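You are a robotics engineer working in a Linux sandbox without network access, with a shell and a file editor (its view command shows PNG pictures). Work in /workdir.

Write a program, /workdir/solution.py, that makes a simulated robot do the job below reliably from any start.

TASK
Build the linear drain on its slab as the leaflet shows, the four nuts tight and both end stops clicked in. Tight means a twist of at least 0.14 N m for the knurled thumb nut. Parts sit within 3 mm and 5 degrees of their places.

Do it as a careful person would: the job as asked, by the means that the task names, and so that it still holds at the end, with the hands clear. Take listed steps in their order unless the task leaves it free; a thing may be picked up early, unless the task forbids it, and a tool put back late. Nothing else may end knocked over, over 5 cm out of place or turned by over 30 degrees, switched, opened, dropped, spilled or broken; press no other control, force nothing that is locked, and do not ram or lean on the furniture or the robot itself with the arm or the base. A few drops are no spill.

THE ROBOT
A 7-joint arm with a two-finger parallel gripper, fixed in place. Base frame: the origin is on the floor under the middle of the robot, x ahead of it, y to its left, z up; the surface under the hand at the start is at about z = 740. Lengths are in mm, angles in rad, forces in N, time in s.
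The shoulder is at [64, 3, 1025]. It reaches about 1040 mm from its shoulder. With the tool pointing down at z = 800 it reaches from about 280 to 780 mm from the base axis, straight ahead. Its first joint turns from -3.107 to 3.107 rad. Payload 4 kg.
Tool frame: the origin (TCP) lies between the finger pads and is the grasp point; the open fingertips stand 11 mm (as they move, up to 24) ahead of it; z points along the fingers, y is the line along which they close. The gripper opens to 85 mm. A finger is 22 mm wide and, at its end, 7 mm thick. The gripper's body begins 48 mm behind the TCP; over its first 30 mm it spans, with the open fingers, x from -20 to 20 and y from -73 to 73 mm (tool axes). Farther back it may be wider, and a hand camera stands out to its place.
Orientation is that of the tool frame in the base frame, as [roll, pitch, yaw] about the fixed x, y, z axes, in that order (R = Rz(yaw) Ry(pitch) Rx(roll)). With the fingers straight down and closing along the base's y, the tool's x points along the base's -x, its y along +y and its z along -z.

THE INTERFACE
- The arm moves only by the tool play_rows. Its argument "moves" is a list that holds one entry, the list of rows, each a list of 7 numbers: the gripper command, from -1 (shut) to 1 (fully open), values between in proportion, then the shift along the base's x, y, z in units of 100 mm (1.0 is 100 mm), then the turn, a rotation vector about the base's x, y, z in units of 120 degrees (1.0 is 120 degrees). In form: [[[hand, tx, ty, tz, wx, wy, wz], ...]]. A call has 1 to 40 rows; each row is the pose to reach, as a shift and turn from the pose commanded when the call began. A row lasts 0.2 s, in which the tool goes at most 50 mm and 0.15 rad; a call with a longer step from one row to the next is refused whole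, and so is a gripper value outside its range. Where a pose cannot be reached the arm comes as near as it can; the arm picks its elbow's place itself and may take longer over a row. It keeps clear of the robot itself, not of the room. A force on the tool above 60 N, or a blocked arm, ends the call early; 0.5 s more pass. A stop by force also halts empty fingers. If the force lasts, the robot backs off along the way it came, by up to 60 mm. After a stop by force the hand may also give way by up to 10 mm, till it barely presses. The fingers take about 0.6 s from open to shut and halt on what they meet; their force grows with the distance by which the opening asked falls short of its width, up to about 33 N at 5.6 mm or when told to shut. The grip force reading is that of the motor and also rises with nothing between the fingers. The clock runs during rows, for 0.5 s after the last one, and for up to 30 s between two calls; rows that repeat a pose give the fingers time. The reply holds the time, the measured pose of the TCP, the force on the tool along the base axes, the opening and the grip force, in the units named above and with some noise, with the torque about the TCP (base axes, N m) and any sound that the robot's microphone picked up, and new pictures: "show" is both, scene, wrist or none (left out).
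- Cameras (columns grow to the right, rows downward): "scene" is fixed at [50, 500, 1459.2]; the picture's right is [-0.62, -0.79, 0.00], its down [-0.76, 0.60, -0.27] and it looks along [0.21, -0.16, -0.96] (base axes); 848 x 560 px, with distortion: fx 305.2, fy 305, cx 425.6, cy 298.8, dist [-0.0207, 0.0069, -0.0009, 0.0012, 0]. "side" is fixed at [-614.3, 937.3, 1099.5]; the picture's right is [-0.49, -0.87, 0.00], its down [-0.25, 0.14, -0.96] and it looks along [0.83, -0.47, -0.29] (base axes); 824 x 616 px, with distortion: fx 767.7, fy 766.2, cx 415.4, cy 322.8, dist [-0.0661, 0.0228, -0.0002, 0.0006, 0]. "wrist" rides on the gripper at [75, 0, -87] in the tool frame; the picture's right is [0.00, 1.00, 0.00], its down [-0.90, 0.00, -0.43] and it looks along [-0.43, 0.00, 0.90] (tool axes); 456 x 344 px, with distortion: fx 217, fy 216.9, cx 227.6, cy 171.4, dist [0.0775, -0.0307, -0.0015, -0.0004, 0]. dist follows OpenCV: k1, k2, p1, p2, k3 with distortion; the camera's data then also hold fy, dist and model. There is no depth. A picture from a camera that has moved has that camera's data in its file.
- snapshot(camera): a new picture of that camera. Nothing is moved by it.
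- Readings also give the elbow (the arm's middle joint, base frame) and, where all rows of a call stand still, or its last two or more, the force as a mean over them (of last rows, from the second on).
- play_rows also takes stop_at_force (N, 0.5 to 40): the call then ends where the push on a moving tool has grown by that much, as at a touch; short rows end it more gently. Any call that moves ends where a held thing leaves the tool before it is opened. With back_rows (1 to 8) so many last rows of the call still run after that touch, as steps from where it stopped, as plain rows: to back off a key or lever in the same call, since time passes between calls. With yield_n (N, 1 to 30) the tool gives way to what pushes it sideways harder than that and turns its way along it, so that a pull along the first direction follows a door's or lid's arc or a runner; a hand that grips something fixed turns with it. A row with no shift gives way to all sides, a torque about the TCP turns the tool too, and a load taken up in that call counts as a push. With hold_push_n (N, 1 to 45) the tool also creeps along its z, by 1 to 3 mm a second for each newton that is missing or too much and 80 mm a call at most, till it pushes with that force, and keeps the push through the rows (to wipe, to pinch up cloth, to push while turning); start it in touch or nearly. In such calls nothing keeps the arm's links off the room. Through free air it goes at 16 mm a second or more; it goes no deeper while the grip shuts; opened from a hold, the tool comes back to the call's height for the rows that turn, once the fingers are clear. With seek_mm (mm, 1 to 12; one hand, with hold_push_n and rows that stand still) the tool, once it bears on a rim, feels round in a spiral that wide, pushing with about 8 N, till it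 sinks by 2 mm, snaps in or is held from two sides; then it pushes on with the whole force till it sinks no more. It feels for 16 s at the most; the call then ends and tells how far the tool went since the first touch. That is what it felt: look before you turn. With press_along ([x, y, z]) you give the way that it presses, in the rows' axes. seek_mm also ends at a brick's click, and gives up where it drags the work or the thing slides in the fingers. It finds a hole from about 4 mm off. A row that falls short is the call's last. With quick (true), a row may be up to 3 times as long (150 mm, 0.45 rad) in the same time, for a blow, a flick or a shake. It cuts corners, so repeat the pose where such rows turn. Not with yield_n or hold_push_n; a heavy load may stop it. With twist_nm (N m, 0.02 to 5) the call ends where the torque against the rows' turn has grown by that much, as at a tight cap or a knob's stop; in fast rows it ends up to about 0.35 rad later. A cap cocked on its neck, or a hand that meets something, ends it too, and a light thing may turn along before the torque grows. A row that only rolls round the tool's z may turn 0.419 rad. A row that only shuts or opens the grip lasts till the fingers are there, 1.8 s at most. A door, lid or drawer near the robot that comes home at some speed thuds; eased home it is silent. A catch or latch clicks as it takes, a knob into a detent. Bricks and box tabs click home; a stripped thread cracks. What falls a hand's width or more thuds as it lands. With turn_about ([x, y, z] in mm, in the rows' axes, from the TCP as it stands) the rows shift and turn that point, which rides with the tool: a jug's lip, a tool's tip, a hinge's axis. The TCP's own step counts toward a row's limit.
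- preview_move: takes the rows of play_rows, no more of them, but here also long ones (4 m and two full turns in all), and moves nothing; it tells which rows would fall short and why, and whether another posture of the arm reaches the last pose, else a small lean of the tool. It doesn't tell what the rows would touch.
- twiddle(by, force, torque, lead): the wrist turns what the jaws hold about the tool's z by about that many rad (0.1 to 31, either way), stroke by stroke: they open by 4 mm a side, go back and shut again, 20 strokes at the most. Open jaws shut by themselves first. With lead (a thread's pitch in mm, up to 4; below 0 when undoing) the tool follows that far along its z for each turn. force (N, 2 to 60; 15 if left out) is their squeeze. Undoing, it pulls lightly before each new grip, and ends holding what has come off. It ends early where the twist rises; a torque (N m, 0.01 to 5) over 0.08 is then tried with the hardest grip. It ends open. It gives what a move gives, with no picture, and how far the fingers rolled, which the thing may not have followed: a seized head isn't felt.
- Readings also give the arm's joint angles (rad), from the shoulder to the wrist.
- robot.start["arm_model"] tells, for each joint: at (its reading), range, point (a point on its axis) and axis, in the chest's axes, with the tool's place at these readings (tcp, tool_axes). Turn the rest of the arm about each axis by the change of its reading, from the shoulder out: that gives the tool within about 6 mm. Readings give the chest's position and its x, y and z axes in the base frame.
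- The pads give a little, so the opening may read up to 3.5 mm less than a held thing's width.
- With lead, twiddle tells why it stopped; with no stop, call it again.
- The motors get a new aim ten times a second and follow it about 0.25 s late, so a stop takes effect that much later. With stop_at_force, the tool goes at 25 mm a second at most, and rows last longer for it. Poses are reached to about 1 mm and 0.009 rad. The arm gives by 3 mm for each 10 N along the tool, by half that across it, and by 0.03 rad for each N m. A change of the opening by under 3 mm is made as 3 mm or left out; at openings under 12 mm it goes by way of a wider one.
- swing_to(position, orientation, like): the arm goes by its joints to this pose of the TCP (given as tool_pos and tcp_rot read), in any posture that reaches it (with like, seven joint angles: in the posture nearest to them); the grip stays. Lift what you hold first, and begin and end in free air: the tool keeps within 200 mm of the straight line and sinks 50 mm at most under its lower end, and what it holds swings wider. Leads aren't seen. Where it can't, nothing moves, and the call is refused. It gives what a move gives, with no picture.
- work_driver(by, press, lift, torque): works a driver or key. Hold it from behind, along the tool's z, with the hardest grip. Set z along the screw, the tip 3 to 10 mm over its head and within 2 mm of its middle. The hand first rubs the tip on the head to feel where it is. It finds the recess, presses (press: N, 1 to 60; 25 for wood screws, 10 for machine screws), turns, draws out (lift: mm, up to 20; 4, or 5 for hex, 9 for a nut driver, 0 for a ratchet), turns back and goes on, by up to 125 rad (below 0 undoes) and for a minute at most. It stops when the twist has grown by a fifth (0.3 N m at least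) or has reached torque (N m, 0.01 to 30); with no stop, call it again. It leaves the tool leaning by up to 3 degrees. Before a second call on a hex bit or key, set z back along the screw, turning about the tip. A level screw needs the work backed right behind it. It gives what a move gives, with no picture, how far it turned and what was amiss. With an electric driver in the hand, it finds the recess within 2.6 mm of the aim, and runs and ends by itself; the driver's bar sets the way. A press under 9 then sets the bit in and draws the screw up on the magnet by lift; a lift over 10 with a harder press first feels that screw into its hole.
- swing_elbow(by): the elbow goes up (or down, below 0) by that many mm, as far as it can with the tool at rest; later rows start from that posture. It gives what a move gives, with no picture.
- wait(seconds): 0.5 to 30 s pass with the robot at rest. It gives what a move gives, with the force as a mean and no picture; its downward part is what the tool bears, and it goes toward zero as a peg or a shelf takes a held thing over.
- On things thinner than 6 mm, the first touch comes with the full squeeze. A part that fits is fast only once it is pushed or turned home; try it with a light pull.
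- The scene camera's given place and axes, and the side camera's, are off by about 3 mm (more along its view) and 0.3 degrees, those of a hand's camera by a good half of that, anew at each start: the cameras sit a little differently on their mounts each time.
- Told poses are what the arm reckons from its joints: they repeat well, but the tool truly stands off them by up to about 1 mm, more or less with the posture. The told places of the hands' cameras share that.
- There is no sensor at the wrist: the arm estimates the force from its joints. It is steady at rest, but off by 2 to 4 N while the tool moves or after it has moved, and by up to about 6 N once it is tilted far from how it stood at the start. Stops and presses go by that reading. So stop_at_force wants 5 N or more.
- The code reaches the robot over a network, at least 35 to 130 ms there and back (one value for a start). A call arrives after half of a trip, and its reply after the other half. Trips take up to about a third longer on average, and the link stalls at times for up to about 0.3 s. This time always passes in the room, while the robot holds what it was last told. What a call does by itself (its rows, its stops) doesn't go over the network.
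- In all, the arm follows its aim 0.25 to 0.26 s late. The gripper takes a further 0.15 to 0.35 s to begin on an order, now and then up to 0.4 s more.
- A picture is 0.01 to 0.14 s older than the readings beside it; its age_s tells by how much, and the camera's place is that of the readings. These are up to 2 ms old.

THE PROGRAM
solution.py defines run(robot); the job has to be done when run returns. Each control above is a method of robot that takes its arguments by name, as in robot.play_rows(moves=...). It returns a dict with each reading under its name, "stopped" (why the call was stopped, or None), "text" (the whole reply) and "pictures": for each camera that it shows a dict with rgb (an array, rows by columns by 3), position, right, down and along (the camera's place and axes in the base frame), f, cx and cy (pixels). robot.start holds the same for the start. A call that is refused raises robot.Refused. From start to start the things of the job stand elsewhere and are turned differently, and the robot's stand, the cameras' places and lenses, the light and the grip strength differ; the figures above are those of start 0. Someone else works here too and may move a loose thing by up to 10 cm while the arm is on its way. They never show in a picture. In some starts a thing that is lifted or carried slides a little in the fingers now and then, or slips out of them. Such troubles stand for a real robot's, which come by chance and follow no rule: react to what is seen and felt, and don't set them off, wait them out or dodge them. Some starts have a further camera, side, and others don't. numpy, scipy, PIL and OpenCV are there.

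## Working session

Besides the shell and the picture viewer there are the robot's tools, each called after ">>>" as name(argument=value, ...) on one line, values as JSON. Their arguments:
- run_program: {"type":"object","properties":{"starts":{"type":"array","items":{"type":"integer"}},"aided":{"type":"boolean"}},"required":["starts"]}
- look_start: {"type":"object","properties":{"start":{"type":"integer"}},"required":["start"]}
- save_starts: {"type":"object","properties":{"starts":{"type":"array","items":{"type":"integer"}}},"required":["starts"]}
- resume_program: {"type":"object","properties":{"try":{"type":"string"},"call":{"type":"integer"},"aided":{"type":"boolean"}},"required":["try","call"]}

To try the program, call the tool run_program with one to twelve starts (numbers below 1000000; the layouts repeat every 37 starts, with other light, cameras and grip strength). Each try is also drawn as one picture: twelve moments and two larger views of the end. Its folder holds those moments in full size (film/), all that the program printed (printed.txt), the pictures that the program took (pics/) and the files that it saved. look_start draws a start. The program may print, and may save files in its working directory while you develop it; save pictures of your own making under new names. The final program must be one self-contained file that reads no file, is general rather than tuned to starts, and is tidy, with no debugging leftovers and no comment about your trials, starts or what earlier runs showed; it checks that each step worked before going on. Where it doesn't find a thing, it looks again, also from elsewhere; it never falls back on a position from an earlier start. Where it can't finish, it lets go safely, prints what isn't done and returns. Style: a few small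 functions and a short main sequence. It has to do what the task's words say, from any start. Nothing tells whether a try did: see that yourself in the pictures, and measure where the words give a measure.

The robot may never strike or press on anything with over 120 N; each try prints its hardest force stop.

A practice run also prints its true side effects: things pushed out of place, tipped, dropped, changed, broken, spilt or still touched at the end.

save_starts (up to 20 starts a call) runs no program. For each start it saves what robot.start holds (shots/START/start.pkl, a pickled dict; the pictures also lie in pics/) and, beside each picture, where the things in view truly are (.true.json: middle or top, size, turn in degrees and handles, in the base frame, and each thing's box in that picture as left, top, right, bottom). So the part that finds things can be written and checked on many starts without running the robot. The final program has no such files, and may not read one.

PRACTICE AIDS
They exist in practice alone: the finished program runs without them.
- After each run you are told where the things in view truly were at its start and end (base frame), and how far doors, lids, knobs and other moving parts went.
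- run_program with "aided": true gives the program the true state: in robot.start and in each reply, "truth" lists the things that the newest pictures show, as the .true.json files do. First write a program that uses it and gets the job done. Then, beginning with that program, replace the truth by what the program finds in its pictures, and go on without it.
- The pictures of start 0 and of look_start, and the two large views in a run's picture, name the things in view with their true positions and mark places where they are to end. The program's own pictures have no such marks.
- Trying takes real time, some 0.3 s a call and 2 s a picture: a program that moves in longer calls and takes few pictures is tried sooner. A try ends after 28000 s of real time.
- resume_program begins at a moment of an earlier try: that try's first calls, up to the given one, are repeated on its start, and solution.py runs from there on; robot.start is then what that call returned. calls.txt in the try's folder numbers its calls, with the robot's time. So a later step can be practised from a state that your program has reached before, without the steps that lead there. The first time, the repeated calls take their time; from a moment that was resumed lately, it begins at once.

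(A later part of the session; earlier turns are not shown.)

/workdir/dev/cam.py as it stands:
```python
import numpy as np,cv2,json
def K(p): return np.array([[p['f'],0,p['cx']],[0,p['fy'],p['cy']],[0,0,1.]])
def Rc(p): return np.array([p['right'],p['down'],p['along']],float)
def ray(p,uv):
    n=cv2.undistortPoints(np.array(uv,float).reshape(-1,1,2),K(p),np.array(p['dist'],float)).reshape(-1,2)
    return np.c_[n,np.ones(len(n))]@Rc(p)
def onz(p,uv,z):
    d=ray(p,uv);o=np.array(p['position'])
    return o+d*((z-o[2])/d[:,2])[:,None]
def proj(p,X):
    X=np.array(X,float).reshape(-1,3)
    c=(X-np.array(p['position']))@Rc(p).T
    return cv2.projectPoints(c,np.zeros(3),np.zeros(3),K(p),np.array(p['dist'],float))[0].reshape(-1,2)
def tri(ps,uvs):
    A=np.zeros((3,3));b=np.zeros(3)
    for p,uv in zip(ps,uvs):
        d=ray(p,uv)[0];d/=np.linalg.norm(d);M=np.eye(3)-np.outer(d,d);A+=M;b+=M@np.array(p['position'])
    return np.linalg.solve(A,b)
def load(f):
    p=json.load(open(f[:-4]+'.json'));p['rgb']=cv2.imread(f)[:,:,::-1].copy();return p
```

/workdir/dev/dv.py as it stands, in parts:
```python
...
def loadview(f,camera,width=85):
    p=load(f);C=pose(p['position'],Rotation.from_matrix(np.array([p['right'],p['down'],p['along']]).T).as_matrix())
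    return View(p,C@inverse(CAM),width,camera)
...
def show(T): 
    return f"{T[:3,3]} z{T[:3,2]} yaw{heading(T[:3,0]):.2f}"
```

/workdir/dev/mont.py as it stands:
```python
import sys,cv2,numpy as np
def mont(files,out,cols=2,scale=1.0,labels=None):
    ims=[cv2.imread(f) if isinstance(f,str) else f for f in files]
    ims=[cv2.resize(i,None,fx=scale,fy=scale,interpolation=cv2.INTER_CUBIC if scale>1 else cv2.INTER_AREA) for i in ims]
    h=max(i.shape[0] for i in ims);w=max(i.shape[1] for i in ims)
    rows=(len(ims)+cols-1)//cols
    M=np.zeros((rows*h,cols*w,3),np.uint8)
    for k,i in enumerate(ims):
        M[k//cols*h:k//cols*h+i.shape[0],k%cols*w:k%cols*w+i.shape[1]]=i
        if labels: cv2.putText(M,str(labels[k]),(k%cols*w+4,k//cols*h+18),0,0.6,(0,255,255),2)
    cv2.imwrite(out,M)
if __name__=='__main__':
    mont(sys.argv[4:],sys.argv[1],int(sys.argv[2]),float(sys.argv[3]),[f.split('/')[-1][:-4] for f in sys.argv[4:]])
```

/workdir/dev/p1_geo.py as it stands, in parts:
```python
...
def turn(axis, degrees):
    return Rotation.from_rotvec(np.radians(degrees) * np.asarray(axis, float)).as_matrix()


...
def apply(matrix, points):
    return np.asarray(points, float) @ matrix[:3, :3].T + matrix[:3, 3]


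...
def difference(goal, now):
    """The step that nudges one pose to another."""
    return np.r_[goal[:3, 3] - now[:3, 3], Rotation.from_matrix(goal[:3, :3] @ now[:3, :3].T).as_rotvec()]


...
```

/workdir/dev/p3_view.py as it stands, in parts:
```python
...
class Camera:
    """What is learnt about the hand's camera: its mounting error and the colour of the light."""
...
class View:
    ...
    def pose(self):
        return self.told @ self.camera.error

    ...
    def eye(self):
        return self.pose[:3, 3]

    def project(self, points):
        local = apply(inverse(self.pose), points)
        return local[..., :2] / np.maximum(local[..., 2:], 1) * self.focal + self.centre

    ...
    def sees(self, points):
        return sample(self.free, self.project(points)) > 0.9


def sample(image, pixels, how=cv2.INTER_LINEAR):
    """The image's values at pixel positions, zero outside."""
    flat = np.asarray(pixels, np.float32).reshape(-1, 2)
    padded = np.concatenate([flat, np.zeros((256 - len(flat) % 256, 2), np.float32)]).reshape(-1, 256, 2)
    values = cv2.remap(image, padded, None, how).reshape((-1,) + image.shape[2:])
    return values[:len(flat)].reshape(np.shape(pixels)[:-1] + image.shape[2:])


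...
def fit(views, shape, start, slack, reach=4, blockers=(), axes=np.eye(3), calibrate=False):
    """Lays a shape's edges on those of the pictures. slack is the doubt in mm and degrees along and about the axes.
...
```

View /workdir/dev/m1.png

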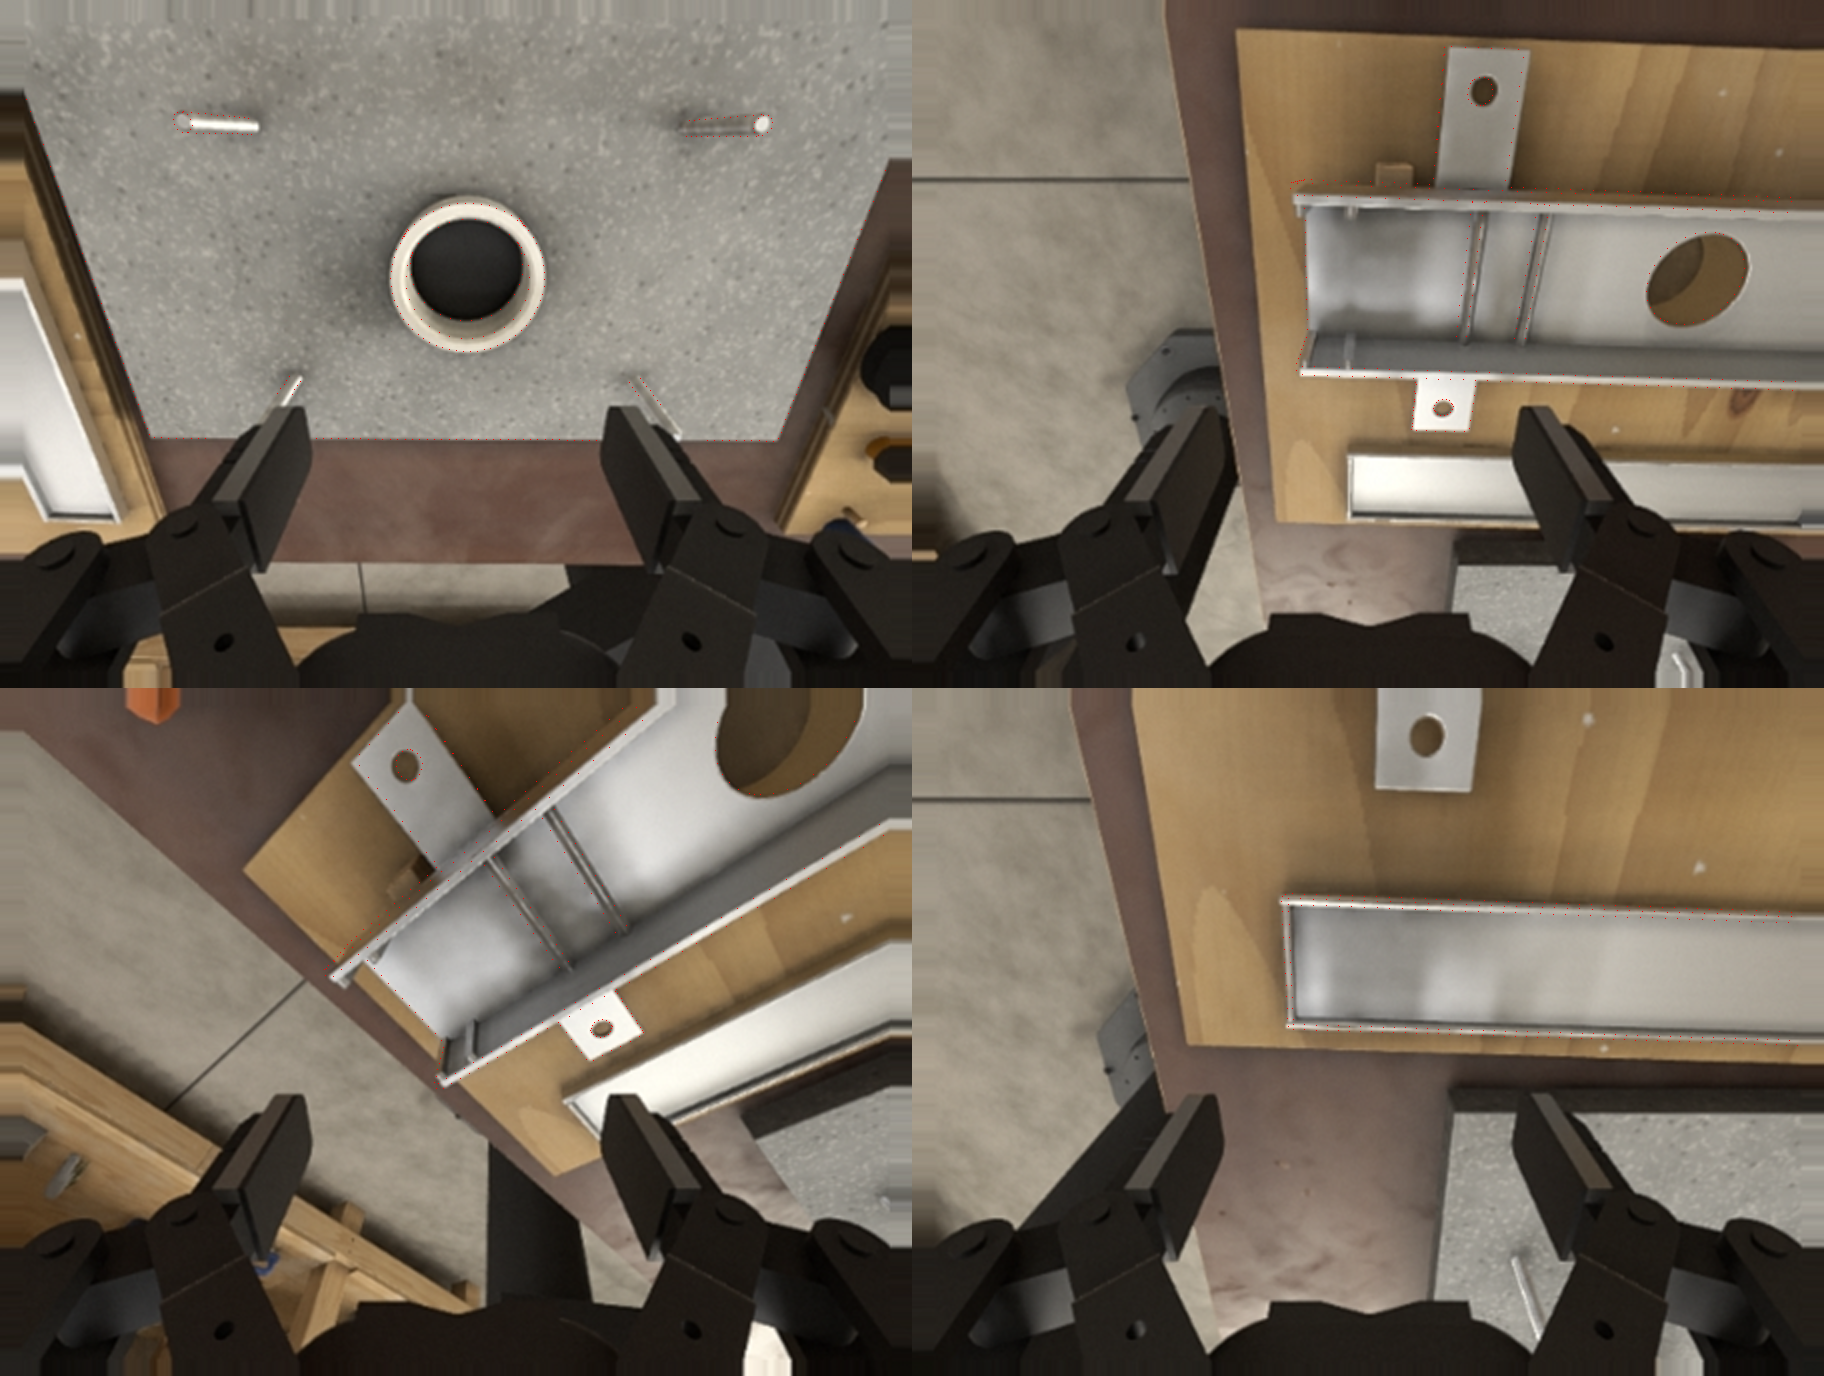

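```bash
cd /workdir/dev; cat >> dv.py <<'E'
NAMES={'outlet seal':'seal','height sleeve':'sleeve','drain channel':'channel','support bridge':'bridge','odour trap':'trap','hair sieve':'sieve','tile carrier':'carrier','stone strip':'strip','knurled thumb nut':'nut','end stop':'end stop'}
def truth(d):
    T=json.load(open(d+'/truth.json'));return T['things'] if isinstance(T,dict) else T
E
cat > t3.py <<'E'
from dv import *
import pickle
out={}
for st in range(38,50):
    d=f'/workdir/runs/009_start{st}';cam=Camera();V=[loadview(f,cam) for f in sorted(glob.glob(d+'/pics/*wrist.png'))[1:]];T=truth(d)
    S=np.median([np.array(t['centre'][:2])+o for n,o in (('odour trap',(-199,257)),('hair sieve',(-252,310)),('outlet seal',(-146,204)),('drain channel',(264,-221))) for t in T if t['name']==n],0)
    best=max((fit(V[:2],SHAPES['slab'],pose((S[0]+a,S[1]+b,760),turn(Z,-45)),(20,20,2,.1,.1,5),10) for a in (-20,0,20) for b in (-20,0,20)),key=lambda r:r[1])
    P=best[0]
    for r in (5,3,2): P,s,n=fit(V,SHAPES['slab'],P,(5,5,.5,.05,.05,2),r,calibrate=True)
    pts=apply(P,[(x,y,0) for x in range(-150,151,10) for y in (-80,-70,70,80)])
    g=[np.median(sample(v.rgb,v.project(pts))[v.sees(pts)],0) if v.sees(pts).sum()>10 else np.zeros(3) for v in V]
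    print(st,show(P),round(s,2),difference(cam.error,np.eye(4))*[1,1,1,1e3,1e3,1e3],g[1],np.array(g)[:,1].round())
    col={}
    def add(k,v,pts): 
        pts=pts[v.sees(pts)]
        col.setdefault(k,[]).append(sample(v.rgb,v.project(pts))/g[1])
    for v in V:
        add('slab',v,pts)
        add('table',v,apply(P,[(x,y,-20) for x in range(-150,151,10) for y in (-130,-110,110)]))
    for t in T:
        k=NAMES[t['name']]
        if t['tilt']>3: continue
        Q,s,n=fit(V,SHAPES[k],pose(t['centre'],turn(Z,t['yaw'])),(1,1,.5,.1,.1,1),2)
        for v in V:
            m=np.zeros(v.free.shape,np.uint8)
            for q in v.project(apply(Q,SHAPES[k].quads)): cv2.fillConvexPoly(m,q.round().astype(np.int32),1)
            ring=(cv2.dilate(m,np.ones((11,11)))>cv2.dilate(m,np.ones((5,5))))&(v.free>0)
            m=(cv2.erode(m,np.ones((3,3)))>0)&(v.free>0)
            col.setdefault(k,[]).append(v.rgb[m]/g[1])
            if k in('strip','trap','sieve','nut'): col.setdefault('board',[]).append(v.rgb[ring]/g[1])
    out[st]=dict(slab=P,err=cam.error,grey=g[1],col={k:np.concatenate(c) for k,c in col.items()})
pickle.dump(out,open('cols.pkl','wb'))
E
python3 t3.py; python3 -c "import matplotlib; print(matplotlib.__version__)"
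```

```text
38 [323.12 384.86 763.54] z[-0.    0.01  1.  ] yaw-44.78 0.66 [-4.94 -0.27 -0.14 -4.42  2.24 -4.21] [171.04 166.17 153.51] [182. 166. 179. 192. 183. 194.   0.   0.]
39 [253.79 522.49 761.57] z[ 0. -0.  1.] yaw-44.93 0.69 [ 2.83  2.35  1.07 -3.53  2.86 -1.55] [177.83 183.31 189.54] [185. 183. 174. 184. 210. 183.   0.   0.]
40 [287.92 491.1  759.01] z[-0.  0.  1.] yaw-44.70 0.71 [-3.62 -0.93 -0.77 -3.95 -0.66 -6.08] [133.94 144.04 146.02] [153. 144. 157. 143. 155. 136.   0.   0.]
41 [357.04 421.49 760.95] z[-0.    0.01  1.  ] yaw-44.80 0.67 [-5.81 -2.46  0.68 -0.98  3.23 -6.81] [200.27 173.84 162.33] [164. 174. 167. 172. 191. 187.   0.   0.]
42 [322.65 525.14 758.13] z[ 0. -0.  1.] yaw-44.89 0.69 [-3.27 -1.19 -0.72 -1.37  0.74 -2.  ] [165.87 163.11 161.49] [163. 163. 159. 184. 207. 179.   0.   0.]
43 [430.73 489.07 757.89] z[0. 0. 1.] yaw-44.99 0.69 [ 1.19 -3.04 -1.   -1.61  1.03 -2.78] [161.48 162.78 164.73] [171. 163. 152. 171. 171. 162.   0.   0.]
44 [395.2  453.89 762.49] z[-0.  0.  1.] yaw-45.03 0.71 [-2.01  0.84 -0.41 -3.18  4.98 -0.55] [144.53 141.62 144.21] [142. 142. 131. 152. 141. 142.   0.   0.]
45 [289.87 491.16 758.16] z[ 0. -0.  1.] yaw-44.95 0.7 [ 0.07 -0.28  0.18  3.35 -1.23 -2.58] [165.62 156.92 151.47] [165. 157. 159. 155. 158. 161.   0.   0.]
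46 [290.01 561.35 760.16] z[-0.  0.  1.] yaw-44.83 0.71 [-1.06 -1.53  1.14 -2.32  3.09 -4.12] [212.08 204.87 190.03] [187. 205. 185. 187. 200. 191.   0.   0.]
47 [290.08 493.77 759.85] z[0. 0. 1.] yaw-44.72 0.61 [-3.88 -6.39 -0.42 -5.93  1.31 -7.83] [162.98 149.98 139.84] [151. 150. 147. 152. 169. 157.   0.   0.]
48 [359.97 557.63 759.15] z[-0.  0.  1.] yaw-45.05 0.71 [ 1.61  1.88 -0.01 -2.38  0.65 -3.51] [142.49 141.6  133.61] [144. 142. 143. 148. 142. 146.   0.   0.]
49 [297.85 556.17 760.78] z[0. 0. 1.] yaw-45.51 0.68 [ 9.93 -0.88  0.43  1.44  0.45 10.68] [161.03 161.73 163.05] [169. 162. 133. 144. 160. 154.   0.   0.]Traceback (most recent call last):
  File "<string>", line 1, in <module>
    import matplotlib; print(matplotlib.__version__)
    ^^^^^^^^^^^^^^^^^
ModuleNotFoundError: No module named 'matplotlib'
```

```bash
cd /workdir/dev; cat > t4.py <<'E'
from dv import *
import pickle
D=pickle.load(open('cols.pkl','rb'))
def feat(c):
    c=np.log(c.clip(0)+.08);return np.c_[c[:,0]-c[:,2],c[:,1]-(c[:,0]+c[:,2])/2,c.mean(1)]
C=dict(slab=(160,160,160),table=(60,60,140),board=(0,160,200),seal=(255,0,255),sleeve=(255,80,0),nut=(0,255,255),trap=(255,255,255),sieve=(0,255,0),bridge=(0,100,255),strip=(255,255,0),channel=(150,255,150),carrier=(255,150,150))
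ims=[np.zeros((800,900,3),np.uint8) for _ in range(2)]
for k in C:
    F=np.concatenate([feat(D[s]['col'][k]) for s in D if k in D[s]['col']]);q=np.percentile(F,[5,25,50,75,95],axis=0).T
    print(k.ljust(8),q[0],q[1],q[2])
    for f in F[np.random.choice(len(F),1500)]:
        cv2.circle(ims[0],(int(400+f[0]*350),int(500-f[1]*900)),1,C[k],-1);cv2.circle(ims[1],(int(400+f[0]*350),int(200-f[2]*280)),1,C[k],-1)
for i,k in enumerate(C): cv2.putText(ims[0],k,(5,20+20*i),0,.6,C[k],1)
mont(ims,'m1.png',2)
for s in D: print(s,[(k,np.median(feat(D[s]['col'][k]),0)) for k in ('board','strip','table','trap') if k in D[s]['col']])
E
python3 t4.py | sed 's/array//g'
```

```text
slab     [-0.02 -0.01 -0.    0.    0.01] [-0.01 -0.   -0.    0.    0.01] [-0.04  0.04  0.09  0.14  0.22]
table    [0.17 0.22 0.25 0.28 0.34] [-0.07 -0.06 -0.05 -0.04 -0.03] [-0.77 -0.62 -0.52 -0.43 -0.31]
board    [0.21 0.43 0.47 0.49 0.53] [-0.04  0.05  0.06  0.06  0.07] [-0.65 -0.33 -0.19 -0.08  0.07]
seal     [-0.02  0.01  0.06  0.17  0.41] [-0.03 -0.01 -0.    0.01  0.05] [-1.8  -1.38 -0.96 -0.82 -0.51]
sleeve   [-0.99 -0.7  -0.54 -0.29  0.24] [-0.11 -0.08 -0.06 -0.05  0.01] [-1.43 -0.93 -0.62 -0.21 -0.02]
nut      [-0.07 -0.04 -0.01  0.23  0.46] [-0.03 -0.02 -0.01  0.01  0.06] [-1.39 -0.88 -0.62 -0.5  -0.28]
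trap     [-0.09  0.01  0.03  0.06  0.17] [-0.01  0.    0.01  0.01  0.04] [-0.23  0.03  0.27  0.43  0.53]
sieve    [-0.19 -0.15 -0.13 -0.09  0.19] [0.14 0.24 0.28 0.31 0.39] [-0.99 -0.49 -0.3  -0.2  -0.07]
bridge   [0.57 0.97 1.12 1.25 1.55] [-0.04 -0.    0.02  0.05  0.09] [-0.96 -0.42 -0.2  -0.12 -0.05]
strip    [0.22 0.25 0.26 0.28 0.47] [0.03 0.03 0.04 0.04 0.06] [-0.54  0.1   0.17  0.22  0.28]
channel  [-0.07 -0.04 -0.01  0.05  0.41] [-0.02 -0.01 -0.01  0.    0.04] [-0.58 -0.18 -0.03  0.1   0.28]
carrier  [-0.07 -0.03 -0.    0.03  0.34] [-0.02 -0.01 -0.    0.    0.03] [-0.3  -0.07  0.07  0.28  0.47]
38 [('board', ([ 0.46,  0.06, -0.11], dtype=float32)), ('strip', ([0.27, 0.04, 0.23], dtype=float32)), ('table', ([ 0.24, -0.05, -0.44], dtype=float32)), ('trap', ([0.04, 0.01, 0.22], dtype=float32))]
39 [('board', ([ 0.45,  0.05, -0.2 ], dtype=float32)), ('strip', ([0.25, 0.04, 0.14], dtype=float32)), ('table', ([ 0.23, -0.06, -0.49], dtype=float32)), ('trap', ([0.05, 0.  , 0.29], dtype=float32))]
40 [('board', ([ 0.48,  0.05, -0.15], dtype=float32)), ('strip', ([0.28, 0.04, 0.19], dtype=float32)), ('table', ([ 0.24, -0.05, -0.51], dtype=float32)), ('trap', ([0.05, 0.  , 0.37], dtype=float32))]
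41 [('board', ([ 0.46,  0.06, -0.18], dtype=float32)), ('strip', ([0.24, 0.05, 0.17], dtype=float32)), ('table', ([ 0.27, -0.05, -0.56], dtype=float32)), ('trap', ([0.01, 0.02, 0.21], dtype=float32))]
42 [('board', ([ 0.47,  0.06, -0.15], dtype=float32)), ('strip', ([0.27, 0.04, 0.22], dtype=float32)), ('table', ([ 0.24, -0.05, -0.47], dtype=float32))]
43 [('board', ([ 0.47,  0.06, -0.16], dtype=float32)), ('strip', ([0.27, 0.04, 0.19], dtype=float32)), ('table', ([ 0.27, -0.05, -0.5 ], dtype=float32)), ('trap', ([0.03, 0.01, 0.38], dtype=float32))]
44 [('board', ([ 0.48,  0.05, -0.23], dtype=float32)), ('strip', ([0.27, 0.04, 0.12], dtype=float32)), ('table', ([ 0.24, -0.05, -0.5 ], dtype=float32)), ('trap', ([0.03, 0.01, 0.25], dtype=float32))]
45 [('board', ([ 0.48,  0.06, -0.23], dtype=float32)), ('strip', ([0.27, 0.04, 0.2 ], dtype=float32)), ('table', ([ 0.25, -0.05, -0.52], dtype=float32)), ('trap', ([0.03, 0.01, 0.34], dtype=float32))]
46 [('board', ([ 0.46,  0.06, -0.28], dtype=float32)), ('strip', ([0.25, 0.04, 0.1 ], dtype=float32)), ('table', ([ 0.25, -0.06, -0.6 ], dtype=float32)), ('trap', ([-0.04, -0.01,  0.23], dtype=float32))]
47 [('board', ([ 0.46,  0.06, -0.19], dtype=float32)), ('strip', ([0.26, 0.04, 0.17], dtype=float32)), ('table', ([ 0.27, -0.05, -0.53], dtype=float32)), ('trap', ([0.03, 0.01, 0.17], dtype=float32))]
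48 [('board', ([ 0.47,  0.06, -0.17], dtype=float32)), ('strip', ([0.25, 0.04, 0.22], dtype=float32)), ('table', ([ 0.24, -0.05, -0.51], dtype=float32)), ('trap', ([0.02, 0.  , 0.39], dtype=float32))]
49 [('board', ([ 0.43,  0.05, -0.19], dtype=float32)), ('strip', ([0.27, 0.04, 0.14], dtype=float32)), ('table', ([ 0.26, -0.05, -0.59], dtype=float32)), ('trap', ([0.05, 0.01, 0.  ], dtype=float32))]
```

View /workdir/dev/m1.png

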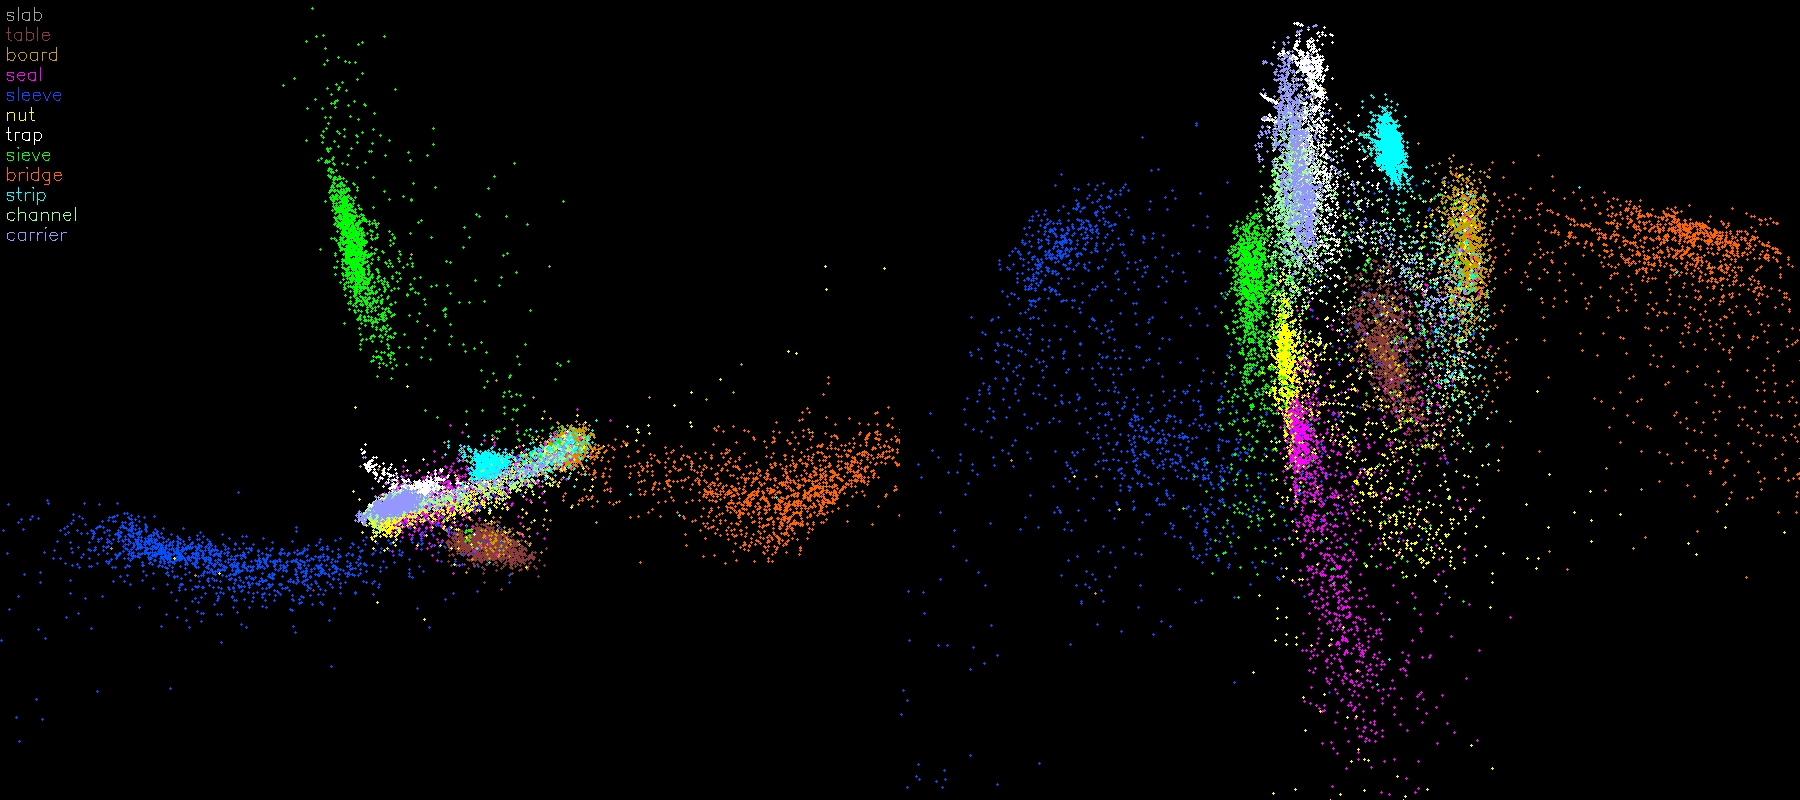

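```bash
cd /workdir/dev; cat > t5.py <<'E'
from dv import *
import pickle
D=pickle.load(open('cols.pkl','rb'));ims=[]
for st in range(38,50):
    d=f'/workdir/runs/009_start{st}';cam=Camera();V=[loadview(f,cam) for f in sorted(glob.glob(d+'/pics/*wrist.png'))]
    P=D[st]['slab'];gx,gy=np.meshgrid(np.arange(-600,660,2.1),np.arange(420,-250,-2.1));pts=apply(P,np.stack([gx,gy,gx*0-15],-1))
    im=np.zeros(gx.shape+(3,),np.uint8)
    for k in (0,1,3,5,4):
        m=V[k].sees(pts);im[m]=sample(V[k].rgb,V[k].project(pts)).clip(0,255)[m][:,::-1]
    im[np.abs(gy%100)<2.1]//=2;im[np.abs(gx%100)<2.1]//=2
    ims.append(im)
mont(ims,'m1.png',3,labels=list(range(38,50)))
E
python3 t5.py
```

```text
(no output)
```

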